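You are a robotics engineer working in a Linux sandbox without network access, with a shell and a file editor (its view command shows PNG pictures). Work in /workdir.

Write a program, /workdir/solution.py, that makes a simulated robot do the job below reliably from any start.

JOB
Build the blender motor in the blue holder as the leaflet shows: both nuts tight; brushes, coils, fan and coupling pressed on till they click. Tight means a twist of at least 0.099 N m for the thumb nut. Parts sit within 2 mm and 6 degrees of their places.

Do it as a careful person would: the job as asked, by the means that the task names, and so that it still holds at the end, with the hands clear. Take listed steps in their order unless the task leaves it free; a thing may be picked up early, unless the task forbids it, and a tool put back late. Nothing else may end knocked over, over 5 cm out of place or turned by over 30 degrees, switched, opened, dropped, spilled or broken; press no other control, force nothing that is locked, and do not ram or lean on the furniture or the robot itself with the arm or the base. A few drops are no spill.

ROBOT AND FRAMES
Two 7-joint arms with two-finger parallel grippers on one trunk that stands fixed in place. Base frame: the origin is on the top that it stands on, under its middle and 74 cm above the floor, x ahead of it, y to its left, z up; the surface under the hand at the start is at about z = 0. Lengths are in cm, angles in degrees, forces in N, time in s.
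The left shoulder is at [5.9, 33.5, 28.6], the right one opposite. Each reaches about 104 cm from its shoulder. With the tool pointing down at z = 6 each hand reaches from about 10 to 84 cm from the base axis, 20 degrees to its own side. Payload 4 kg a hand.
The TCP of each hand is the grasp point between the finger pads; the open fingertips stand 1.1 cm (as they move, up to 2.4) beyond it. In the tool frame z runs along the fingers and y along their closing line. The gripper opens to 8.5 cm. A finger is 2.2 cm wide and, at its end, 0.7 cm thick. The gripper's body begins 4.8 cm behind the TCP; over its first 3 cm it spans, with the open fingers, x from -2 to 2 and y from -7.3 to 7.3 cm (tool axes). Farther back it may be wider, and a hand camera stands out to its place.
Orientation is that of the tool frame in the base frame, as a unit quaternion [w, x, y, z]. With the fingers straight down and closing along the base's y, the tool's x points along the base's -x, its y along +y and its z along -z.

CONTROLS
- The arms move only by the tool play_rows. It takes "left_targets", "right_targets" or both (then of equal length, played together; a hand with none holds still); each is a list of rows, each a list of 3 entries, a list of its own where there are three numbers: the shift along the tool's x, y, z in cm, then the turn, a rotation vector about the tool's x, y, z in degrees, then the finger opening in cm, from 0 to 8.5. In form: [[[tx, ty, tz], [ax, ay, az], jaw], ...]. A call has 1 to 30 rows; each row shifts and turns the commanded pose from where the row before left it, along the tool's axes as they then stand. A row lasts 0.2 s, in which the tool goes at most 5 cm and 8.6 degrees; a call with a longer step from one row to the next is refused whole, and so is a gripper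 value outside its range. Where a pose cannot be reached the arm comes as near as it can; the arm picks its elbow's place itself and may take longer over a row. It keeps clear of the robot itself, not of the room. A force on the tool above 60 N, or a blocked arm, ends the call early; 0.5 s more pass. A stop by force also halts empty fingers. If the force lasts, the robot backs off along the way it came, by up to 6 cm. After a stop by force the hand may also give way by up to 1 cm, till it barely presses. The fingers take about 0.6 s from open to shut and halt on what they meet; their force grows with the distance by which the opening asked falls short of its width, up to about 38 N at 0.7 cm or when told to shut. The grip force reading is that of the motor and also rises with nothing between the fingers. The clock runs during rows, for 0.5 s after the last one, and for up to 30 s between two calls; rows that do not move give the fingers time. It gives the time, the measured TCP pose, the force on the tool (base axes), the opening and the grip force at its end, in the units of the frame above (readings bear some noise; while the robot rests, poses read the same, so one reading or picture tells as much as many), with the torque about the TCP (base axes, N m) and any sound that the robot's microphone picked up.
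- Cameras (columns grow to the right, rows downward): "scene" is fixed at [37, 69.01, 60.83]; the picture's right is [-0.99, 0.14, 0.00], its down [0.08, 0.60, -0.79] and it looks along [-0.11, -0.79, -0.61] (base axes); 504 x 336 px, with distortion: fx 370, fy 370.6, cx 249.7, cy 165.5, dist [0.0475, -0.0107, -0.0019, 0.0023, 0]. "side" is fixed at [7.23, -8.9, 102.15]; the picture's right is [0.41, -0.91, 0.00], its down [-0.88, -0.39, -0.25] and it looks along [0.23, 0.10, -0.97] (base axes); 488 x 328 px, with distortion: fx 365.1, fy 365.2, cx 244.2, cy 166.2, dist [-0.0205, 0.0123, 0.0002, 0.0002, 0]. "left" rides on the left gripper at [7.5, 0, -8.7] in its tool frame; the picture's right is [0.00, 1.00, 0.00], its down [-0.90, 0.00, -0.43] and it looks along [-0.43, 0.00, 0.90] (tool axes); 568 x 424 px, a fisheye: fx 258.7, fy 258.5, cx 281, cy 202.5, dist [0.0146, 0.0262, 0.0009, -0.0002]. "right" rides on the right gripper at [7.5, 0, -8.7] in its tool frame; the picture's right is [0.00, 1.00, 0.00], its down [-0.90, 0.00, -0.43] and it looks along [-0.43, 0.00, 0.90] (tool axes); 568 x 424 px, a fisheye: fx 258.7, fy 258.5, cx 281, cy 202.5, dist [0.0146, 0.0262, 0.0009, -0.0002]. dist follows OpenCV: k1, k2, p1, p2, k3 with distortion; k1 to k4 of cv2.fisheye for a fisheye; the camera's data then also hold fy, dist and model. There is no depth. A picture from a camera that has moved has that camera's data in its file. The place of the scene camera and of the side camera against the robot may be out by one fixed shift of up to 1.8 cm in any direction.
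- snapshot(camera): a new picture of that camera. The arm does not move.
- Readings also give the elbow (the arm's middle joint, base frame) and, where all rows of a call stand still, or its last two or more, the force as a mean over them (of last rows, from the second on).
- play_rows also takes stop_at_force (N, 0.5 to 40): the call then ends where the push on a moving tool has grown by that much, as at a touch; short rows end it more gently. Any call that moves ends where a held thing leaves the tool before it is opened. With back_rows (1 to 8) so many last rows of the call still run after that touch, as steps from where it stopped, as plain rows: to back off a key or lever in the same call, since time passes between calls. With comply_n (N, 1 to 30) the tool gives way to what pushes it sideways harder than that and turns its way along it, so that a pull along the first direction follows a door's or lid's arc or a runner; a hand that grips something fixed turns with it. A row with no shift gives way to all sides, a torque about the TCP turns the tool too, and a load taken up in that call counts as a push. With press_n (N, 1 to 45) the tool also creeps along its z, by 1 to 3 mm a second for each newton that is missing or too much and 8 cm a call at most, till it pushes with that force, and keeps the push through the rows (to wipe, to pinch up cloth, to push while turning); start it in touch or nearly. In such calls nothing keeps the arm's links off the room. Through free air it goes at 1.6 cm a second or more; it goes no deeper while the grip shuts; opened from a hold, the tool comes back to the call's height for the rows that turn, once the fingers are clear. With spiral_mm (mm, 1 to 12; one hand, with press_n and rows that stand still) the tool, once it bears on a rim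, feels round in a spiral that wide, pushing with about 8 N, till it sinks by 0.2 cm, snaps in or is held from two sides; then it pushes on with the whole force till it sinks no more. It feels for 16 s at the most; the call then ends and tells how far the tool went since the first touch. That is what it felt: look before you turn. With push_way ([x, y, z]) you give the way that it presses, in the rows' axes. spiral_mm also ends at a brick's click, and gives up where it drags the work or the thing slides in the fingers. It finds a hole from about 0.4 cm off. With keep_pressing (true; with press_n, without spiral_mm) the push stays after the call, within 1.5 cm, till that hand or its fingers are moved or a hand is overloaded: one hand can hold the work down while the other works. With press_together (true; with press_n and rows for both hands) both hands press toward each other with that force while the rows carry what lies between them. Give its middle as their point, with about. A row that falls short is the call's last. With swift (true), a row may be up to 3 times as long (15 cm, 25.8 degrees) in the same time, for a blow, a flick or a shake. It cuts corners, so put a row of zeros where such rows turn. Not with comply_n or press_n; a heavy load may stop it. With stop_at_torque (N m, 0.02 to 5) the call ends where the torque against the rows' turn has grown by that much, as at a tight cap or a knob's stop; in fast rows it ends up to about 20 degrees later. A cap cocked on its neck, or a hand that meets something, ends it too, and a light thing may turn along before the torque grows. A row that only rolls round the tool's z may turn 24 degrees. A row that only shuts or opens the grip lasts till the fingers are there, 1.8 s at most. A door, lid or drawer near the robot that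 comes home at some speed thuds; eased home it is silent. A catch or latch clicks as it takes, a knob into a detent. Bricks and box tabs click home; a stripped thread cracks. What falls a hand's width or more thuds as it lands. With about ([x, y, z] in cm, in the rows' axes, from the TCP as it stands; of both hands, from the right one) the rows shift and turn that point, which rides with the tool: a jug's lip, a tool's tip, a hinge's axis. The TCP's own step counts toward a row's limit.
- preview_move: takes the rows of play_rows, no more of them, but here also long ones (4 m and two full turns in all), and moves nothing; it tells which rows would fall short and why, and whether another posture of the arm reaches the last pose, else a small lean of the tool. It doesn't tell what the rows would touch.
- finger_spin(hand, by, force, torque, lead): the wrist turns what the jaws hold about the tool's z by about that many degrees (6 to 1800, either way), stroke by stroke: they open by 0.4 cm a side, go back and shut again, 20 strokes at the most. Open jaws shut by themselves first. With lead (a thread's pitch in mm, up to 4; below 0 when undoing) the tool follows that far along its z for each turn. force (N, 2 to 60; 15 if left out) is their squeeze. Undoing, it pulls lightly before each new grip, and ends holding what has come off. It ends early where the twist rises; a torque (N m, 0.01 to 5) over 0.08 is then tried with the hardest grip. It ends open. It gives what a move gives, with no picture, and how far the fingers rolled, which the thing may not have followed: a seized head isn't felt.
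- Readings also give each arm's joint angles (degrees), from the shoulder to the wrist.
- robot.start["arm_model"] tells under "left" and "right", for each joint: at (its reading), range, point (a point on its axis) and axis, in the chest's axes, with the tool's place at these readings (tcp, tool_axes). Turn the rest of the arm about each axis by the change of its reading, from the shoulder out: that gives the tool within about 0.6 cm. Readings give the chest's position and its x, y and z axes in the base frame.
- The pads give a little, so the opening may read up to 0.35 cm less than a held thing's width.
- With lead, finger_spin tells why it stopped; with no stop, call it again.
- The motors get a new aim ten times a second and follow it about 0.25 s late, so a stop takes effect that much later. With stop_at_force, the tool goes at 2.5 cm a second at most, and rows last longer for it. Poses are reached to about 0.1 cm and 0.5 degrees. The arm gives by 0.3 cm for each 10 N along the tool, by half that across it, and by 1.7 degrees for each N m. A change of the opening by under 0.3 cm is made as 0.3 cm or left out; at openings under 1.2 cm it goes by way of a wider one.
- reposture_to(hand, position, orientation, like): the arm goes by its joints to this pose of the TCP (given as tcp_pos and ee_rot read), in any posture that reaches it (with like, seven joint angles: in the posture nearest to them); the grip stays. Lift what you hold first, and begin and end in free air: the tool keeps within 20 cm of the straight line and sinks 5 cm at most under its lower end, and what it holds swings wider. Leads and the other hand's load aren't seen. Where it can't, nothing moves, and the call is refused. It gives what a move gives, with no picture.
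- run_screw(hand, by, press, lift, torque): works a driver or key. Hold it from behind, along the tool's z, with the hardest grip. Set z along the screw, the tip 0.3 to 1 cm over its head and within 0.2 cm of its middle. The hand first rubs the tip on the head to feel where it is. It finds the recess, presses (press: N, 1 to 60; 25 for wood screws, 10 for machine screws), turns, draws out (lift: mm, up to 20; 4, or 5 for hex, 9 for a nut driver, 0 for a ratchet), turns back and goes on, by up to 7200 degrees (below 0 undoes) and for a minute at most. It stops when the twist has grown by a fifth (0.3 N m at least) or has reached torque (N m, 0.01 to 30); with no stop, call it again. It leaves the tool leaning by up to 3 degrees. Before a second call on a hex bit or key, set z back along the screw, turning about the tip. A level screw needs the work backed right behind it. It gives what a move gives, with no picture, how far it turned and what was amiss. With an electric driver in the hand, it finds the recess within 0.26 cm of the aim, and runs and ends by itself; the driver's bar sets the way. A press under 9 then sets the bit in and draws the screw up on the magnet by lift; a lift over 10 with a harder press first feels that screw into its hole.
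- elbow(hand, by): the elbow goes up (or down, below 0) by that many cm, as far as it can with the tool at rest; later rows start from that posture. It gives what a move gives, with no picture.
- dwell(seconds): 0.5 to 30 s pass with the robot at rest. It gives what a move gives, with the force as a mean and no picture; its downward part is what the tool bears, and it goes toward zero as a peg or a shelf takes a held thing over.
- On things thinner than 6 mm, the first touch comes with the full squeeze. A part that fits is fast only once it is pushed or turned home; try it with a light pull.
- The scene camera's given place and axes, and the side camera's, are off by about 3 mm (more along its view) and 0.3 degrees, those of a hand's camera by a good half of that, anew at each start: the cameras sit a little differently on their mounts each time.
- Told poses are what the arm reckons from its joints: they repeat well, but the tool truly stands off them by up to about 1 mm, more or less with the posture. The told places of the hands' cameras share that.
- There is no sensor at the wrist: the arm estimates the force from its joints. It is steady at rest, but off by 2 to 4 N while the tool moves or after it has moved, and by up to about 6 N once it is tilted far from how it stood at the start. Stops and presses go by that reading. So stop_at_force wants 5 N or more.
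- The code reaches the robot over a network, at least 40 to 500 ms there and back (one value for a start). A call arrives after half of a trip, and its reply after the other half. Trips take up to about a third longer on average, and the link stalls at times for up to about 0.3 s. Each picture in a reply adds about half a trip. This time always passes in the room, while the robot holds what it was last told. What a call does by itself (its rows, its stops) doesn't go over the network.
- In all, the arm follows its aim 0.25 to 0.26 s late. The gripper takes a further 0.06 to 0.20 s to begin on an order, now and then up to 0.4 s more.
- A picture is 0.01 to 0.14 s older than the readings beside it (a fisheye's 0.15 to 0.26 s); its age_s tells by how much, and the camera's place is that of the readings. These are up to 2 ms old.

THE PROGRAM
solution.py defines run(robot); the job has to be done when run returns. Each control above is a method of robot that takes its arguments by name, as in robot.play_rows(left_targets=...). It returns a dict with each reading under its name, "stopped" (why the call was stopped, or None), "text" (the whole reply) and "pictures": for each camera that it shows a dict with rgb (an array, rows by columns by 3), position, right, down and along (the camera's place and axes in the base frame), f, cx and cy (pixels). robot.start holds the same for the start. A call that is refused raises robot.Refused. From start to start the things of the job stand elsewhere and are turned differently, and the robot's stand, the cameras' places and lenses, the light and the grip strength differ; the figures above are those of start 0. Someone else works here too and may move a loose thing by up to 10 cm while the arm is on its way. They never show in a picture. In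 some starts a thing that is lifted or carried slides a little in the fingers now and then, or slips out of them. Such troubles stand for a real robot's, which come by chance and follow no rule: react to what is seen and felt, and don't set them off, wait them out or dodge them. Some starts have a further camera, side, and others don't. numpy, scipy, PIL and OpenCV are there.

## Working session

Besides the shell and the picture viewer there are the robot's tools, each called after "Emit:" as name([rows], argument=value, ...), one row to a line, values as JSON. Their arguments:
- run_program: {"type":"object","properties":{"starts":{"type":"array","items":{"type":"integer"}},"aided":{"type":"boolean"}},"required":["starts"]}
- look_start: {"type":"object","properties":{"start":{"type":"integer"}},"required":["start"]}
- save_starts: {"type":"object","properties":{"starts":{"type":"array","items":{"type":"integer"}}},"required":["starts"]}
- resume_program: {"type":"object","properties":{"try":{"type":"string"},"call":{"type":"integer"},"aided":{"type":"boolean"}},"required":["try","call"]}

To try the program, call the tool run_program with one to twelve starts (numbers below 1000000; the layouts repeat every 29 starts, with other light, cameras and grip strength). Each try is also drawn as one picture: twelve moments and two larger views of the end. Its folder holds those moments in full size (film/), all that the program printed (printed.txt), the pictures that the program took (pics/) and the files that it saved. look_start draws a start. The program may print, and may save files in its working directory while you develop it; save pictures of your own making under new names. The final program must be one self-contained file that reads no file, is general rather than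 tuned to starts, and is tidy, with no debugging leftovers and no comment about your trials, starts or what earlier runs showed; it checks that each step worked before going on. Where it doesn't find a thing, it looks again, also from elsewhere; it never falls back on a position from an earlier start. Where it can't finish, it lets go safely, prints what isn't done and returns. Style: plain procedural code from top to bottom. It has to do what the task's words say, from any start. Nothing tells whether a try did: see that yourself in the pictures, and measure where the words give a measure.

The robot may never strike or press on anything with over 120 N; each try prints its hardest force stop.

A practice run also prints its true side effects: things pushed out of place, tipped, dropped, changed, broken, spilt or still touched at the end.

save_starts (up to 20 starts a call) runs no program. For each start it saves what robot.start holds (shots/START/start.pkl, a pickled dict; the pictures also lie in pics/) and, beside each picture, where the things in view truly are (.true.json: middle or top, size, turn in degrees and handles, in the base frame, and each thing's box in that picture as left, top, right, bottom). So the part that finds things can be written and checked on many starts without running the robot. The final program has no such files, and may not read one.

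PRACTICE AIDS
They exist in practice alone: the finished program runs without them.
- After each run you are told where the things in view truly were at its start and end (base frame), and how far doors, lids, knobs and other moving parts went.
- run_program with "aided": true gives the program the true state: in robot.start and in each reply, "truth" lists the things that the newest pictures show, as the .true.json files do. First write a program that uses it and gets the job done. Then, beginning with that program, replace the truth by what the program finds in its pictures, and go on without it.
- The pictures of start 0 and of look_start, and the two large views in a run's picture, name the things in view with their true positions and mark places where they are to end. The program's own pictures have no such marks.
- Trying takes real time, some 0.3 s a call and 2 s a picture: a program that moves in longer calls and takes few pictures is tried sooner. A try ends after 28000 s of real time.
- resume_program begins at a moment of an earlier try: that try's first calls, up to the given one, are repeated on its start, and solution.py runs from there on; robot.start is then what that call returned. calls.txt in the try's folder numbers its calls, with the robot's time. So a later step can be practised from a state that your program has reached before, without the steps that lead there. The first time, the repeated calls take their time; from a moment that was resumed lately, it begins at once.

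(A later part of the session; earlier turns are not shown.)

Emit:
run_program(starts=[0], aided=true)

```text
start 0: the program ran to its end; ended at 177 s after 47 calls; force stops 1, the hardest at 63 N; side effects: none; picture: runs/028_start0/film.png
truly, at the start (base frame, cm): wound stator middle [30.7, 28.4, 2.5], turned -88.0 degrees; wound rotor middle [34.5, -0.9, 6.7], turned -100.0 degrees; brush plate middle [31.1, 18.4, 1.3], turned -88.0 degrees; bridge bracket middle [40.2, 28.7, 1.6], turned -88.0 degrees; shaft bearing middle [29.5, -20.1, 0.8], turned -112.0 degrees; long spacer middle [27.1, -26.1, 1.4], turned -112.0 degrees; short spacer middle [24.7, -32.1, 0.9], turned -112.0 degrees; shaft bearing middle [35.2, -22.4, 0.8], turned -112.0 degrees; long spacer middle [32.8, -28.4, 1.4], turned -112.0 degrees; short spacer middle [30.4, -34.4, 0.9], turned -112.0 degrees; thumb nut middle [41.0, -24.6, 1.1], turned -112.0 degrees; carbon brush middle [35.2, -23.4, 1.8], turned -96.0 degrees; choke coil middle [15.9, 12.8, 0.6], turned 3.0 degrees; thumb nut middle [38.6, -30.7, 1.1], turned -112.0 degrees; carbon brush middle [8.8, 23.5, 0.6], turned 125.0 degrees; choke coil middle [10.3, 1.5, 0.6], turned -176.0 degrees
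truly, at the end (base frame, cm): wound stator middle [30.7, 28.4, 2.5], turned -88.0 degrees; wound rotor middle [34.5, -0.9, 6.7], turned -100.0 degrees; brush plate middle [31.1, 18.4, 1.3], turned -88.0 degrees; bridge bracket middle [40.2, 28.7, 1.6], turned -88.0 degrees; shaft bearing middle [29.5, -20.1, 0.8], turned -112.0 degrees; long spacer middle [27.1, -26.1, 1.4], turned -112.0 degrees; short spacer middle [24.7, -32.1, 0.9], turned -112.0 degrees; shaft bearing middle [35.2, -22.4, 0.8], turned -112.0 degrees; long spacer middle [32.8, -28.4, 1.4], turned -112.0 degrees; short spacer middle [30.4, -34.4, 0.9], turned -112.0 degrees; thumb nut middle [41.0, -24.6, 1.1], turned -112.0 degrees; carbon brush middle [35.2, -23.4, 1.8], turned -96.0 degrees; choke coil middle [15.9, 12.8, 0.6], turned 3.0 degrees; thumb nut middle [38.6, -30.7, 1.1], turned -112.0 degrees; carbon brush middle [8.8, 23.5, 0.6], turned 125.0 degrees; choke coil middle [10.3, 1.5, 0.6], turned -176.0 degrees
```

```bash
cd /workdir/dev; grep ^GO ../runs/028_start0/log.txt | sed 's/\. / /g; s/\.\]/]/g; s/  */ /g; s/; nothing moved//' | cut -c1-140
```

```text
GO [30 35 -8 76 4 68 30] -> [ 29 35 -10 76 6 68 29] [50 -2 21] 1.3
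GO [ 10 24 -29 78 -1 68 30] -> [ 10 24 -28 78 -1 68 31] [49 -2 33] 0.6
GO [-11 12 -50 81 -6 68 31] -> [-10 14 -49 80 -5 68 30] [44 -2 43] 0.4
GO [-31 1 -70 84 -11 68 32] -> [-28 5 -71 82 -6 67 28] [38 0 47] 0.4
GO [-51 -10 -91 86 -16 67 32] -> [-58 -12 -94 85 -20 68 36] [34 4 44] 0.6
GO [ -72 -22 -112 88 -21 67 32] -> [ -74 -23 -110 87 -24 69 37] [32 7 34] 0.4
GO [ -92 -33 -133 91 -26 67 33] -> [ -93 -34 -129 90 -28 69 37] [30 7 21] 0.4
GO [ -72 -22 -112 88 -21 67 32] -> [ -75 -23 -111 87 -24 69 37] [32 7 34] 0.6
GO [-51 -10 -91 86 -16 67 32] -> [-59 -11 -95 84 -19 69 36] [34 4 44] 0.4
GO [-31 1 -70 84 -11 68 32] -> [-27 5 -70 82 -5 67 28] [38 0 47] 0.5
GO [-11 12 -50 81 -6 68 31] -> [-10 14 -49 80 -5 68 31] [44 -2 43] 0.6
GO [ 10 24 -29 78 -1 68 30] -> [ 10 24 -28 78 -1 68 30] [49 -2 33] 0.4
GO [30 35 -8 76 4 68 30] -> [29 35 -9 76 4 68 30] [50 -2 21] 0.4
GO [ -92 -33 -133 91 -26 67 33] -> [ -93 -34 -130 90 -28 69 37] [30 7 21] 1.6
GO [30 35 -8 76 4 68 30] -> [30 35 -8 76 4 68 30] [50 -2 21] 1.6
GO [-51 -10 -90 86 -16 67 32] -> [-58 -14 -89 84 -24 70 40] [34 4 45] 1.2
GO [-10 13 -49 81 -6 68 31] -> [-10 14 -49 80 -5 67 30] [45 -2 43] 0.7
GO [30 35 -8 76 4 68 30] -> [29 35 -9 76 4 68 30] [50 -2 21] 0.7
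GO [ 30 35 -8 76 -22 45 5] -> [ 30 35 -9 76 -21 45 4] [54 13 26] 0.5
GO [ 30 35 -8 76 -47 23 -20] -> [ 29 35 -9 76 -46 22 -20] [63 20 35] 0.5
GO [ 30 35 -8 76 -73 0 -45] -> [ 32 35 -5 76 -72 1 -48] [73 15 41] 0.7
GO [ 30 35 -8 76 -99 -23 -70] -> [ 29 35 -9 76 -98 -23 -70] [77 4 39] 0.5
GO [ 30 35 -8 76 -124 -45 -95] -> [ 30 35 -7 76 -124 -45 -95] [73 -7 31] 0.5
GO [ 30 35 -8 76 -150 -68 -120] -> [ 28 34 -9 67 -150 -75 -113] [ 59 -11 24] 0.6
GO [ 30 35 -8 76 -124 -45 -95] -> [ 30 35 -9 76 -124 -46 -95] [73 -7 31] 0.5
GO [ 30 35 -8 76 -99 -23 -70] -> [ 30 35 -8 76 -98 -22 -70] [77 4 39] 0.4
GO [ 30 35 -8 76 -73 0 -45] -> [ 30 35 -9 76 -71 -0 -47] [73 15 41] 0.6
GO [ 30 35 -8 76 -47 23 -20] -> [ 29 35 -10 76 -46 22 -20] [63 20 35] 0.4
GO [ 30 35 -8 76 -22 45 5] -> [ 30 35 -8 76 -22 45 5] [54 13 26] 0.4
GO [30 35 -8 76 4 68 30] -> [30 35 -8 76 4 68 30] [50 -2 21] 0.5
GO [ 30 35 -8 76 -150 -68 -120] -> [ 30 35 -9 76 -149 -68 -120] [ 59 -11 24] 2.0
GO [30 35 -8 76 4 68 30] -> [ 29 35 -10 76 5 68 29] [50 -2 21] 2.4
GO [ 30 35 -8 76 4 68 160] -> [ 29 35 -9 76 5 68 160] [50 -2 21] 1.7
GO [30 35 -8 76 4 68 30] -> [30 35 -8 76 4 68 30] [50 -2 21] 1.6
GO [ 30 35 -8 76 4 68 -160] -> [ 32 35 -5 76 2 68 -159] [50 -2 21] 2.2
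GO [30 35 -8 76 4 68 30] -> [29 35 -9 76 5 68 29] [50 -2 21] 2.2
GO [30 35 -8 76 4 18 30] -> [ 29 36 -10 76 7 18 28] [69 12 33] 0.8
GO [30 35 -8 76 4 68 30] -> [30 35 -8 76 4 68 30] [50 -2 21] 0.7
GO [30 35 -8 76 84 68 30] -> [30 35 -7 76 83 67 30] [ 74 -19 43] 1.0
GO [30 35 -8 76 4 68 30] -> [ 29 35 -10 76 5 68 29] [50 -2 21] 1.1
GO [-70 35 -8 76 4 68 30] -> [-70 35 -7 75 3 68 31] [ 29 -82 21] 1.2
GO [30 35 -8 76 4 68 30] -> [ 29 36 -10 76 6 68 29] [50 -2 21] 1.3
GO [30 20 -8 36 4 98 30] -> [ 29 20 -10 35 6 98 30] [51 -3 58] 0.6
GO [30 35 -8 76 4 68 30] -> [30 35 -9 76 4 68 30] [50 -2 21] 0.6
```

```bash
cd /workdir/dev && ./mk.sh && wc -l *.py ../solution.py && cat mk.sh lg.sh
```

```text
   313 all.py
    48 an.py
    10 b1.py
    18 b2.py
    18 b3.py
    33 b4.py
    16 b5.py
    29 b6.py
    19 b7.py
    22 b8.py
    63 ba.py
    28 c1.py
    11 c10.py
    14 c2.py
    24 c3.py
    14 c4.py
    20 c5.py
     6 c6.py
    16 c7.py
    21 c8.py
    16 c9.py
    74 d_log.py
    25 dbg.py
    94 e1.py
    27 e2.py
     4 e3.py
    14 e4.py
    16 e5.py
    26 ex1.py
    37 ex2.py
    40 ex3.py
    28 ex4.py
    56 ex5.py
    45 ex6.py
    12 k1.py
    42 kin0.py
    15 leaf.py
    93 lib0.py
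    97 m1_geom.py
   118 m2_shapes.py
   114 m3_parts.py
   117 m4_fit.py
   310 m5_arm.py
   215 m6_find.py
   160 m7_grasp.py
   160 m8_look.py
   290 m9_job.py
    18 p1.py
    11 p2.py
     6 sub.py
    10 t1.py
    10 t2.py
    15 t3.py
    13 t4.py
     4 t5.py
    10 v.py
    26 x1.py
    24 x2.py
  1655 ../solution.py
  4790 total
#!/bin/bash
# usage: mk.sh extra files...
cd /workdir/dev; cat m1_geom.py m2_shapes.py m3_parts.py m4_fit.py m5_arm.py $(ls m[6-9]_*.py 2>/dev/null) d_log.py "$@" > ../solution.py; python3 -m py_compile ../solution.py
#!/bin/bash
# lg.sh run width from-pattern lines
d=$(ls -d /workdir/runs/${1} /workdir/runs/${1}_* 2>/dev/null | head -1); grep -v '\. view' $d/log.txt | sed -n "/${3:-.}/,\$p" | awk '!/^   \./ || /TOUCH|stopped|spiral|heard/' | grep -v 'present?\|   ?\|calibrate' | sed 's/the commanded pose.*got//; s/the commanded pose is now the measured one//; s/stopped in row//; s/(\(left\|right\) hand)//; s/the force on the tool changed by as much as was asked/TOUCH/; s/array(//g; s/np.float64//; s/.push_way.: \[[^]]*\]//; s/  */ /g; s/\[ /[/g; s/ \]/]/g; s/-0\. /0 /g; s/0\. /0 /g' | head -${4:-60} | cut -c1-${2:-200}
```

```bash
cd /workdir/dev && cat m1_geom.py m3_parts.py m5_arm.py
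```

```text
"""Builds the blender motor in the blue holder, in the order of the leaflet.

Lengths are in cm, angles in degrees, poses are 4 x 4 matrices in the base frame.
"""
from collections import Counter
from contextlib import suppress
from functools import lru_cache
from itertools import product

import cv2
import numpy as np
from scipy.ndimage import maximum_filter, maximum_filter1d, minimum_filter
from scipy.spatial.transform import Rotation

# ---------------------------------------------------------------- poses and cameras

X, Y, Z = np.eye(3)


def frame(position=(0, 0, 0), axes=np.eye(3)):
    pose = np.eye(4)
    pose[:3, :3], pose[:3, 3] = axes, position
    return pose


def turn(axis, degrees):
    return frame(axes=Rotation.from_rotvec(np.radians(degrees) * np.asarray(axis, float)).as_matrix())


def shift(x=0.0, y=0.0, z=0.0):
    return frame((x, y, z))


def inverse(pose):
    return frame(-pose[:3, :3].T @ pose[:3, 3], pose[:3, :3].T)


def apply(pose, points):
    return np.asarray(points) @ pose[:3, :3].T + pose[:3, 3]


def unit(vectors):
    return vectors / (np.linalg.norm(vectors, axis=-1, keepdims=True) + 1e-12)


def wrap(degrees, period=360):
    return (degrees + period / 2) % period - period / 2


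def heading(vector):
    return np.degrees(np.arctan2(vector[1], vector[0]))


def angle(a, b):
    return np.degrees(np.arccos(np.clip(a @ b, -1, 1)))


def rotation_between(a, b):
    """The rotation vector, in degrees and in a's axes, that turns pose a into pose b."""
    return np.degrees(Rotation.from_matrix(a[:3, :3].T @ b[:3, :3]).as_rotvec())


def distance(a, b):
    return np.linalg.norm(a[:3, 3] - b[:3, 3])


def camera_pose(picture):
    axes = np.array([picture['right'], picture['down'], picture['along']], float).T
    return frame(picture['position'], Rotation.from_matrix(axes).as_matrix())


def project(view, points):
    """Pixels of base-frame points in a hand camera's picture."""
    local = apply(inverse(view['pose']), points)
    off_axis = np.hypot(local[..., 0], local[..., 1]) + 1e-9
    t = np.minimum(np.arctan2(off_axis, local[..., 2]), 1.6)
    k = view['dist']
    scale = t * np.polyval([k[3], k[2], k[1], k[0], 1], t ** 2) / off_axis
    return local[..., :2] * scale[..., None] * view['focal'] + view['centre']


def rays(view, pixels):
    """The base-frame directions in which pixels look."""
    local, t, k = (pixels - view['centre']) / view['focal'], np.linspace(0, 1.6, 200), view['dist']
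    radius = np.linalg.norm(local, axis=-1, keepdims=True)
    t = np.interp(radius, t * np.polyval([k[3], k[2], k[1], k[0], 1], t ** 2), t)
    return np.concatenate([unit(local) * np.sin(t), np.cos(t)], -1) @ view['pose'][:3, :3].T


def sample(image, pixels):
    """The image's values at fractional pixels."""
    flat = pixels.reshape(-1, 2).astype(np.float32)
    grid = np.concatenate([flat, np.zeros((-len(flat) % 256 + 256, 2), np.float32)]).reshape(-1, 256, 2)
    values = cv2.remap(image, grid, None, cv2.INTER_CUBIC, borderMode=cv2.BORDER_REPLICATE)
    return values.reshape((-1,) + image.shape[2:])[:len(flat)].reshape(pixels.shape[:-1] + image.shape[2:])


STUD = 2.25         # the studs stand this far either side of the motor's axis, along its x
SLOT = 1.85         # the brushes' slots, along its y
SOCKET = 2.15       # the coils' holes, along its y


def bore(radius, x=0.0, y=0.0, bottom=-1.0):
    return disc(radius, bottom, 20, HOLE, x, y)


def tray(material):
    return box(11.45, 10.88, 0, 1.7, material) + box(10.92, 10.35, 0.4, 9, HOLE)


SHAPES = {
    'holder': make_shape(box(6.12, 3.76, 0, 0.6, STEEL) + box(4.57, 3.77, 0, 1.1, BLUE, radius=0.3)
                         + disc(2.39, 0.7, 1.1, STEEL) + both(disc(0.63, 0.7, 1.1, STEEL, STUD))
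                         + disc(1.38, 1.0, 1.65, STEEL, sharp=False) + disc(1.09, 1.1, 9, HOLE, sharp=False)
                         + both(disc(0.24, 1.0, 9.0, IRON, STUD) + disc(0.255, 9.0, 9.75, WHITE, STUD)), 0.15),
    'stand': make_shape(box(10.44, 2.2, 0, 1.9, CREAM, radius=0.25) + bore(0.43, bottom=0.7)
                        + sum((box(0.28, 0.43, 1.2, 9, HOLE, -x) + bore(0.27, x, bottom=1.2) for x in (4.77, 8.75)), []), 0.2),
    'blue tray': make_shape(tray(SKY), 0.4),
    'white tray': make_shape(tray(WHITE), 0.4),
    'leaflet': make_shape(box(21, 14.85, -0.4, 0, CREAM), 0.8),
    'backdrop': make_shape(box(110, 40, 0, 26, WHITE, y=63), 3.0),
    'trunk': make_shape(disc(4.8, 0, 4.2, WHITE) + disc(3.0, 4, 12, DARK) + box(9.8, 2.6, 7.4, 10.1, DARK, -1.2, radius=2)
                        + box(6, 2, 10, 45, DARK, -4, radius=2) + disc(5.2, 0, 34, WHITE, 6, 33) + disc(5.2, 0, 34, WHITE, 6, -33), 0.8),
    'bearing': make_shape(disc(1.05, 0, 0.75, STEEL) + disc(0.9, 0, 0.75, RED) + disc(0.6, 0, 0.75, STEEL) + bore(0.43)),
    'long spacer': make_shape(disc(0.57, 0, 2.0, DARK) + bore(0.28)),
    'short spacer': make_shape(disc(0.56, 0, 1.0, WHITE) + bore(0.28)),
    'stator': make_shape(disc(2.8, 0.8, 3.4, IRON) + both(box(3, 1, -1, 9, HOLE, y=3.31) + bore(0.28, STUD)) + bore(1.51)
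                         + both(box(1.15, 0.35, 0, 4.2, COPPER, y=1.92, radius=0.2, sharp=False))),
    'rotor': make_shape(disc(0.4, 0, 9.85, STEEL) + disc(0.29, 9, 12, STEEL) + disc(1.2, 1.6, 5.9, COPPER, sharp=False)
                        + disc(1.43, 2.4, 5.12, IRON) + disc(0.79, 5.9, 7.68, BRASS)),
    'plate': make_shape(disc(2.85, 0, 0.4, BROWN) + bore(0.97) + both(bore(0.28, STUD) + box(0.28, 0.43, -1, 9, HOLE, y=SLOT))),
    'brush': make_shape(box(0.255, 0.4, 0, 0.6, DARK) + box(0.6, 0.8, 0.5, 0.83, DARK) + box(0.6, 0.73, 0.83, 1.58, BRASS)
                        + both(box(0.3, 0.06, 0.9, 1.45, DARK, y=0.78, sharp=False))),
    'bridge': make_shape(both(disc(0.64, 0, 1.9, STEEL, STUD)) + box(STUD, 0.64, 1.4, 1.9, STEEL) + box(0.8, 2.8, 1.4, 1.9, STEEL)
                         + disc(1.6, 1.4, 1.9, STEEL) + disc(1.38, 1.4, 2.3, STEEL, sharp=False) + disc(1.09, 1.9, 9, HOLE, sharp=False)
                         + bore(0.48) + both(bore(0.28, STUD) + bore(0.27, y=SOCKET))),
    'nut': make_shape(disc(0.45, 0, 0.4, BRASS, sharp=False) + disc(0.66, 0.3, 1.4, BRASS) + bore(0.25)),
    'coil': make_shape(disc(0.25, 0.03, 0.6, DARK) + disc(0.61, 0.49, 0.79, DARK) + disc(0.61, 1.84, 2.08, DARK) + disc(0.6, 0.79, 1.84, COPPER)),
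    'fan': make_shape(disc(2.2, 0, 0.1, DARK) + disc(0.68, 0, 1.0, DARK) + bore(0.32)
                      + sum((box(2.2, 0.05, 0, 0.98, DARK, yaw=yaw) for yaw in range(0, 180, 30)), [])),
    'coupling': make_shape(disc(1.0, 0, 1.05, ORANGE) + disc(0.5, 0, 1.83, ORANGE) + disc(0.32, -1, 1.0, HOLE)
                           + sum((box(0.89, 0.11, 0, 1.83, ORANGE, yaw=yaw) for yaw in range(0, 180, 60)), [])),
}

# What stands in each fixture, and where.
CONTENTS = {
    'leaflet': [],
    'blue tray': [(kind, 6.45 * column, 6.15 * row, 0.4)
                  for row, kinds in zip((-1, 0, 1), [('bearing', 'long spacer', 'short spacer')] * 2 + [('nut', 'nut', 'coupling')])
                  for column, kind in zip((-1, 0, 1), kinds)],
    'white tray': [('stator', -5, -4.75, 0.4), ('plate', 5, -4.75, 1.1), ('bridge', -5, 4.75, 0.4), ('fan', 5, 4.75, 0.4)],
    'stand': [('rotor', 0, 0, 0.7)],
    'holder': [],
}
# The leaflet's steps: each part, its place in the holder's frame, and how far above that it is let go or begins to bind.
STEPS = [('bearing', (0, 0, 1.1), 0.4), ('long spacer', (STUD, 0, 1.1), 0.6), ('long spacer', (-STUD, 0, 1.1), 0.6), ('stator', (0, 0, 2.3), 0),
         ('short spacer', (STUD, 0, 5.7), 0), ('short spacer', (-STUD, 0, 5.7), 0), ('rotor', (0, 0, 0.8), 0), ('plate', (0, 0, 6.7), 0),
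         ('brush', (0, SLOT, 6.6), 0), ('brush', (0, -SLOT, 6.6), 0), ('bridge', (0, 0, 7.1), 0), ('bearing', (0, 0, 9.0), 0.2),
         ('nut', (STUD, 0, 9.0), 0.5), ('nut', (-STUD, 0, 9.0), 0.5), ('coil', (0, SOCKET, 8.5), 0.05), ('coil', (0, -SOCKET, 8.5), 0.05),
         ('fan', (0, 0, 10.88), 0.2), ('coupling', (0, 0, 11.9), 0.75)]
CLICKING = ('brush', 'coil', 'fan', 'coupling')
TWO_FOLD = ('stator', 'plate', 'brush', 'bridge')
EITHER_WAY_UP = ('bearing', 'long spacer', 'short spacer', 'stator', 'plate')
ATTITUDES = [np.eye(4), turn(Y, 90), turn(X, 90), turn(X, 180)]       # the ways in which a part can lie
BULKY = ('trunk', 'leaflet', 'backdrop')
LEANING = shift(z=0.5) @ turn(X, 60) @ shift(y=14.85)       # the leaflet, from the middle of its lower edge

# The gripper is drawn in the plane in which its fingers move: the shape's x, y, z are the tool's y, z, x.
GRIPPER_AXES = frame(axes=np.array([Y, Z, X]).T)


def fingertips(opening):
    """How far the fingertips stand beyond the TCP."""
    return np.sqrt(5.85 ** 2 - (opening / 2 - 0.5) ** 2) - 3.43


def link(a, b, half_width, half_depth):
    (x, y), span = np.add(a, b) / 2, np.subtract(b, a)
    return box(np.hypot(*span) / 2 + half_width, half_width, -half_depth, half_depth, DARK, x, y, heading(span), half_width)


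@lru_cache(None)
def gripper(opening):
    """The shape of the hand at an opening."""
    face, tip = opening / 2, fingertips(opening)
    bend = np.arcsin((face - 0.5) / 5.85)
    elbow = np.array([3.06, -8.4]) + 3.2 * np.array([np.cos(0.6 - bend), np.sin(0.6 - bend)])
    prisms = []
    for side in np.array([[1, 1], [-1, 1]]):
        inner, outer = side * [face + 0.85, tip - 4.45], side * [face + 2.56, tip - 5.1]
        for half, short in ((1.1, 0.3), (0.97, 0.1), (0.78, 0)):
            prisms += box(0.34, 1.75, -half, half, WHITE, side[0] * (face + 0.34), tip - short - 1.75)
        prisms += box(0.32, 2.0, -0.72, 0.72, DARK, side[0] * (face + 1.0), tip - 2.6)
        prisms += link(inner, outer, 0.65, 1.4) + link(side * [1.27, -7.75], inner, 0.62, 1.95) + link(outer, side * elbow, 0.65, 1.4)
    for half, front, back, low, high in ((3.6, -4.8, -8, -1.6, 1.6), (6.6, -6.5, -9.8, -2, 2), (3.9, -7.8, -14, -3.8, 3.8),
                                         (2.0, -8.3, -12.3, -6.1, 10.1), (4.6, -13.8, -18.5, -4.6, 8.4)):
        prisms += box(half, (front - back) / 2, low, high, DARK, y=(front + back) / 2, radius=0.5)
    return make_shape(prisms, 0.3)


def pads(opening):
    """The finger pads in detail, as the hand's camera sees them: the shape's x, y, z are the tool's z, x, y."""
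    prisms, tip = [], fingertips(opening)
    for side in (1, -1):
        rubber, backing, knuckle = (sorted(side * (opening / 2 + np.array(layer))) for layer in ((0, 0.165), (0.165, 0.65), (0.3, 2.5)))
        for layer, material in ((rubber, DARK), (backing, WHITE)):
            prisms += box(1.0, 1.1, *layer, material, tip - 1.0, radius=0.5) + box(1.2, 1.1, *layer, material, tip - 2.54)
        prisms += box(1.5, 1.05, *knuckle, DARK, tip - 5.0, -0.3, sharp=False)
    return make_shape(prisms)


# ---------------------------------------------------------------- the arms' geometry

HANDS = ('left', 'right')
SIDE = {'left': 1, 'right': -1}
SIGNS = {'left': np.array([-1, 1, 1, 1, 1, 1, 1]), 'right': np.array([1, 1, -1, 1, -1, 1, -1])}
LOWEST, HIGHEST = np.array([-175, -126, -175, 2, -175, -117, -175]), np.array([175, 126, 175, 145, 175, 117, 175])
UPPER_ARM, FOREARM, HAND = 42.08, 31.44, 30.95
SWIVELS = np.arange(-65, 66, 10)
DOWN = turn(Y, 180)

# What the program knows: the robot, its last reading, the things on the bench, and for each hand the pose and
# opening last asked for, its camera's correction and what it holds.
world = {}


class Trouble(Exception):
    """A step did not work."""


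def shoulder(hand):
    return np.array([6, 33 * SIDE[hand], 28.58])


def euler_zyz(axes):
    return np.degrees([np.arctan2(axes[:, 1, 2], axes[:, 0, 2]), np.arccos(np.clip(axes[:, 2, 2], -1, 1)),
                       np.arctan2(axes[:, 2, 1], -axes[:, 2, 0])]).T


def postures(hand, pose):
    """Joint angles that reach the pose: for each swivel of the elbow, and both ways of the shoulder and the wrist."""
    to_wrist = pose[:3, 3] - HAND * pose[:3, 2] - shoulder(hand)
    span, line = np.linalg.norm(to_wrist), unit(to_wrist)
    if not 25.3 < span < 72.6:
        return None
    up, swivels = unit(Z - line[2] * line), np.radians(SWIVELS)[:, None]
    along = (span ** 2 + UPPER_ARM ** 2 - FOREARM ** 2) / (2 * span)
    elbows = along * line + np.sqrt(UPPER_ARM ** 2 - along ** 2) * (np.cos(swivels) * up + np.sin(swivels) * np.cross(line, up))
    upper, fore = unit(elbows), unit(to_wrist - elbows)
    hinge = unit(np.cross(upper, fore))
    first = euler_zyz(np.stack([np.cross(hinge, upper), hinge, upper], 2))
    last = euler_zyz(np.stack([np.cross(hinge, fore), hinge, fore], 1) @ pose[:3, :3] * [-1, -1, 1])
    bend = np.degrees(np.arccos((upper * fore).sum(1)))[:, None]
    ways = [[three, three * [1, -1, 1] + [180, 0, 180]] for three in (first, last)]
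    return wrap(np.vstack([np.hstack([a, bend, b]) for a in ways[0] for b in ways[1]]) * SIGNS[hand])


def best_postures(hand, poses):
    """For each way of the shoulder and the wrist that passes through all the poses: its strain, and the joint angles at each pose."""
    options = [postures(hand, pose) for pose in poses]
    if any(option is None for option in options):
        return []
    options = np.array(options)
    margin = np.minimum(options - LOWEST, HIGHEST - options)
    strain = ((np.maximum(30 - margin, 0) / 20) ** 2).sum(2) + ((options[..., [0, 2, 4, 6]] / [170, 170, 140, 300]) ** 2).sum(2)
    strain = strain.max(0) + (np.tile(SWIVELS, 4) / 50) ** 2
    strain[(margin.min((0, 2)) < 3) | (np.abs(np.diff(options, axis=0)) > 60).any((0, 2))] = np.inf
    easiest = strain.reshape(4, -1).argmin(1) + len(SWIVELS) * np.arange(4)
    return [(strain[index], options[:, index]) for index in easiest if strain[index] < np.inf]


def best_posture(hand, poses):
    return min(best_postures(hand, poses), key=lambda posture: posture[0], default=(np.inf, None))


def arm_at(hand, joints):
    """The elbow, the wrist and the tool's pose at these joint angles."""
    joints = joints * SIGNS[hand]
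    upper = Rotation.from_euler('ZYZ', joints[:3], degrees=True).as_matrix()
    fore = upper @ turn(Y, joints[3])[:3, :3]
    axes = fore @ Rotation.from_euler('ZYZ', joints[4:], degrees=True).as_matrix() * [-1, -1, 1]
    elbow = shoulder(hand) + UPPER_ARM * upper[:, 2]
    wrist = elbow + FOREARM * fore[:, 2]
    return elbow, wrist, frame(wrist + HAND * axes[:, 2], axes)


# ---------------------------------------------------------------- keeping clear

def new_thing(kind, pose):
    return {'kind': kind, 'shape': SHAPES[kind], 'pose': pose}


def hand_at(pose, opening):
    return {'shape': gripper(round(opening, 1)), 'pose': pose @ GRIPPER_AXES}


def standing(*but):
    """The things that are not in a hand."""
    left_out = list(but) + list(world['held'].values())
    return [thing for thing in world['things'] if not any(thing is other for other in left_out)]


def loose(*but):
    """The parts that are neither in a hand nor in the motor."""
    return [thing for thing in standing(*but) if thing['kind'] in GRIPS and 'place' not in thing]


def forget(part):
    """Notes that a part is no longer where it was."""
    log('forget', part['kind'], middle(part))  #dbg
    world['things'] = [thing for thing in world['things'] if thing is not part]
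    world['lost'].append(part)


def lowest(body):
    return (body['shape']['skin'] @ body['pose'][2, :3]).min() + body['pose'][2, 3]


def separation(one, other):
    return gap(other['shape'], apply(inverse(other['pose']) @ one['pose'], one['shape']['skin'])).min()


def clearance(body, things, enough=1.5):
    """How far a body is from the bench and the things, as far as that is under enough."""
    least = min(enough, lowest(body))
    for thing in things:
        if gap(body['shape'], apply(inverse(body['pose']), middle(thing))) < thing['shape']['reach'] + least:
            for one, other in ((body, thing), (thing, body)):
                points = apply(inverse(other['pose']) @ one['pose'], one['shape']['skin'])
                points = points[(np.abs(points - other['shape']['middle']) < other['shape']['half'] + max(least, 0)).all(1)]
                least = gap(other['shape'], points).min(initial=least)
        if least < 0:
            break
    return least


def arm_clearance(hand, joints):
    """How far the forearm and the wrist are from the bench and from what stands on it."""
    elbow, wrist, pose = arm_at(hand, joints)
    points = np.concatenate([np.linspace(elbow, wrist, 8), np.linspace(wrist, apply(pose, -18 * Z), 4)])
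    gaps = [gap(thing['shape'], apply(inverse(thing['pose']), points)).min() for thing in standing() if thing['kind'] in BULKY]
    return min(gaps + [points[:, 2].min() - 3]) - 5


def carried_clearance(hand, pose, enough):
    """The clearance of the hand and its load at a pose."""
    least, load = clearance(hand_at(pose, opening(hand)), standing(), enough), world['held'][hand]
    return least if load is None else clearance({'shape': load['shape'], 'pose': pose @ load['in hand']}, standing(), least)


# ---------------------------------------------------------------- moving

def tool(hand):
    reading = world['reading']
    return frame(reading[hand + '_tcp_pos'], Rotation.from_quat(np.roll(reading[hand + '_ee_rot'], -1)).as_matrix())


def opening(hand):
    return min(max(world['reading'][hand + '_gripper_width'], 0.0), 8.5)


def act(control, **arguments):
    """Calls one of the robot's controls, and keeps track of what the hands hold."""
    reply = world['reading'] = getattr(world['robot'], control)(**arguments)
    log_act(control, arguments, reply)  #dbg
    world['clicked'] |= any(sound in str(reply.get('heard')) for sound in ('snap', 'click'))
    for hand, load in world['held'].items():
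        if load is not None:
            load['pose'] = tool(hand) @ load['in hand']
            if opening(hand) < load['width'] - 0.55:
                world['held'][hand], world['aim'][hand] = None, tool(hand)
                forget(load)
                raise Trouble('the %s slipped out' % load['kind'])
    return reply


def play(hand, steps, **options):
    """Plays rows of shift and turn with the opening last asked for."""
    rows = [[list(map(float, move)), list(map(float, spin)), float(world['jaw'][hand])] for move, spin in steps]
    return act('play_rows', **{hand + '_targets': rows}, **options)


def still(count):
    return [((0, 0, 0), (0, 0, 0))] * count


def set_jaw(hand, width):
    world['jaw'][hand] = min(width, 8.5)
    play(hand, still(2))


def glide(hand, goal, step=2.5, **options):
    """Moves the tool to goal in a straight line. Returns whether it got there without a stop."""
    start = world['aim'][hand]
    way, spin = goal[:3, 3] - start[:3, 3], rotation_between(start, goal)
    count = int(max(np.linalg.norm(way) / step, np.linalg.norm(spin) / 7)) + 1
    steps = [(way @ (start @ turn(spin, k / count))[:3, :3] / count, spin / count) for k in range(count)] + still(1)
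    for first in range(0, len(steps), 30):
        if play(hand, steps[first:first + 30], **options)['stopped']:
            share = np.clip((tool(hand)[:3, 3] - start[:3, 3]) @ way / (way @ way + 1e-9), 0, 1)
            goal = frame(share * way) @ start @ turn(spin, share)
            break
    astray = distance(tool(hand), goal) > 0.5 or np.linalg.norm(rotation_between(tool(hand), goal)) > 3
    world['aim'][hand] = tool(hand) if astray else goal
    return not (astray or world['reading']['stopped'])


def swing(hand, joints, goal):
    """Takes the arm straight to the joint angles of a goal, in stages. Returns whether it got there."""
    start = np.array(world['reading'][hand + '_joint angles'])
    stages = np.linspace(start, joints, int(np.abs(joints - start).max() / 50) + 2)[1:]
    for like, pose in zip(stages, [arm_at(hand, stage)[2] for stage in stages[:-1]] + [goal]):
        quaternion = np.roll(Rotation.from_matrix(pose[:3, :3]).as_quat(), 1)
        try:
            reply = act('reposture_to', hand=hand, position=pose[:3, 3].tolist(), orientation=quaternion.tolist(), like=like.tolist())
        except world['robot'].Refused as refusal:
            log('refused', refusal, start, like, joints)  #dbg
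            return False
        astray = reply['stopped'] or distance(tool(hand), pose) > 0.5
        world['aim'][hand] = tool(hand) if astray else pose
        if astray:
            return False
    return True


def raised(hand, pose, height, way=Z):
    """The pose lifted along a way to a height, and drawn toward the middle of the arm's range if it is out of reach there."""
    lifted = frame(way / way[2] * max(height - pose[2, 3], 0)) @ pose
    outward = (lifted[:3, 3] - HAND * lifted[:3, 2] - shoulder(hand)) * [1, 1, 0]
    inward = unit(outward) * (1 if np.linalg.norm(outward) < 35 else -1)
    options = [frame(inward * amount) @ lifted for amount in range(0, 30, 2)]
    return min(options, key=lambda option: min(best_posture(hand, [option])[0], 99) + 0.3 * distance(option, lifted))


def line_is_clear(hand, start, goal, margin=0.2):
    way, count = goal[:3, 3] - start[:3, 3], int(distance(start, goal) / 0.7)
    return all(carried_clearance(hand, frame(way * k / count) @ start, margin + 0.1) > margin for k in range(1, count + 1))


def way_up(hand, pose, height):
    """A pose at a height to which the hand has a clear, straight way from this pose, or None."""
    for way in (Z, Z - 2 * pose[:3, 2], Z + 0.6 * X, Z + 0.6 * Y, Z - 0.6 * Y, Z - 0.6 * X):
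        lifted = raised(hand, pose, height, way)
        if line_is_clear(hand, pose, lifted):
            return lifted
    return None


def draw_back(hand, way, least):
    """Moves the tool along a way, by least or more, till the hand and its load are well clear of everything."""
    poses = [frame(way * length) @ world['aim'][hand] for length in np.arange(least, 14)]
    goal = poses[0]
    for pose in poses:
        if clearance(hand_at(pose, opening(hand)), standing()) < -0.15:
            break
        if carried_clearance(hand, pose, 0.7) > 0.6:
            goal = pose
            break
    glide(hand, goal, 1.5)


def swing_is_clear(hand, start, goal):
    """Whether the arm can go straight from one set of joint angles to another with room to spare."""
    return all(arm_clearance(hand, joints) > 1 and carried_clearance(hand, arm_at(hand, joints)[2], 2.5) > 2
               for joints in np.linspace(start, goal, int(np.abs(goal - start).max() / 4) + 3))


def travel(hand, poses):
    """Takes the tool over everything to the first pose, in a posture that also suits the others."""
    other = HANDS[hand == 'left']
    if distance(tool(other), parking(other)) > 3 and distance(poses[0], parking(hand)) > 3:
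        travel(other, [parking(other)])
    for tolerance, height in product((2, np.inf), (0, 20, 28, 36, 44, 52)):
        here, there = way_up(hand, world['aim'][hand], height), way_up(hand, poses[0], height)
        if here is None or there is None:
            continue
        now, nearby = np.array(world['reading'][hand + '_joint angles']), postures(hand, here)
        if nearby is not None and height:
            now = nearby[np.abs(nearby - now).max(1).argmin()]
        options = best_postures(hand, [there] + poses) or best_postures(hand, [there])
        for strain, joints in sorted(options, key=lambda option: option[0] + np.abs(option[1][0] - now).sum() / 300):
            if strain < min(option[0] for option in options) + tolerance and swing_is_clear(hand, now, joints[0]):
                if distance(here, world['aim'][hand]) > 0.1:
                    glide(hand, here, 4.0)
                if swing(hand, joints[0], there) and (distance(there, poses[0]) < 0.1 or glide(hand, poses[0], 4.0)):
                    return
                break
    raise Trouble('the %s hand found no way' % hand)


def parking(hand):
    return shift(12, 66 * SIDE[hand], 42) @ turn(Z, 80 * SIDE[hand]) @ DOWN


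# ---------------------------------------------------------------- looking

def look(hand):
    """A view from the hand's camera."""
    reply = world['robot'].snapshot(camera=hand)
    LAST_TRUTH[0] = reply.get('truth', [])  #dbg
    picture = reply['pictures'][hand]
    view = {'image': picture['rgb'].astype(np.float32) / 255, 'pose': tool(hand) @ world['mount'][hand],
            'focal': np.array([picture['f'], picture['fy']]), 'centre': np.array([picture['cx'], picture['cy']]),
            'dist': picture['dist'], 'tool': tool(hand), 'opening': opening(hand), 'hand': [hand_at(tool(hand), opening(hand))]}
    view['unblocked'] = unblocked(view, [thing for thing in standing() if thing['kind'] == 'leaflet'])
    log_view(hand, view)  #dbg
    return view


def calibrate(hand, views):
    """Finds from the finger pads in its pictures how far the camera sits off its told place, and puts the views right."""
    offsets = []
    for view in views:
        told, bare = view['tool'] @ inverse(GRIPPER_AXES), {**view, 'hand': []}
        trials = [fit(pads(view['opening']), frame(depth * view['pose'][:3, 2]) @ told, [bare], [0.14] * 3 + [0] * 3, reach=12) for depth in (-0.3, 0, 0.3)]
        seen, quality = max(trials, key=lambda trial: trial[1])
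        offsets.append((told - seen)[:3, 3] @ view['tool'][:3, :3])
        log('calibrate', hand, offsets[-1], quality)  #dbg
    world['mount'][hand] = frame(np.median(offsets, 0)) @ world['mount'][hand]
    for view in views:
        view['pose'] = view['tool'] @ world['mount'][hand]
```

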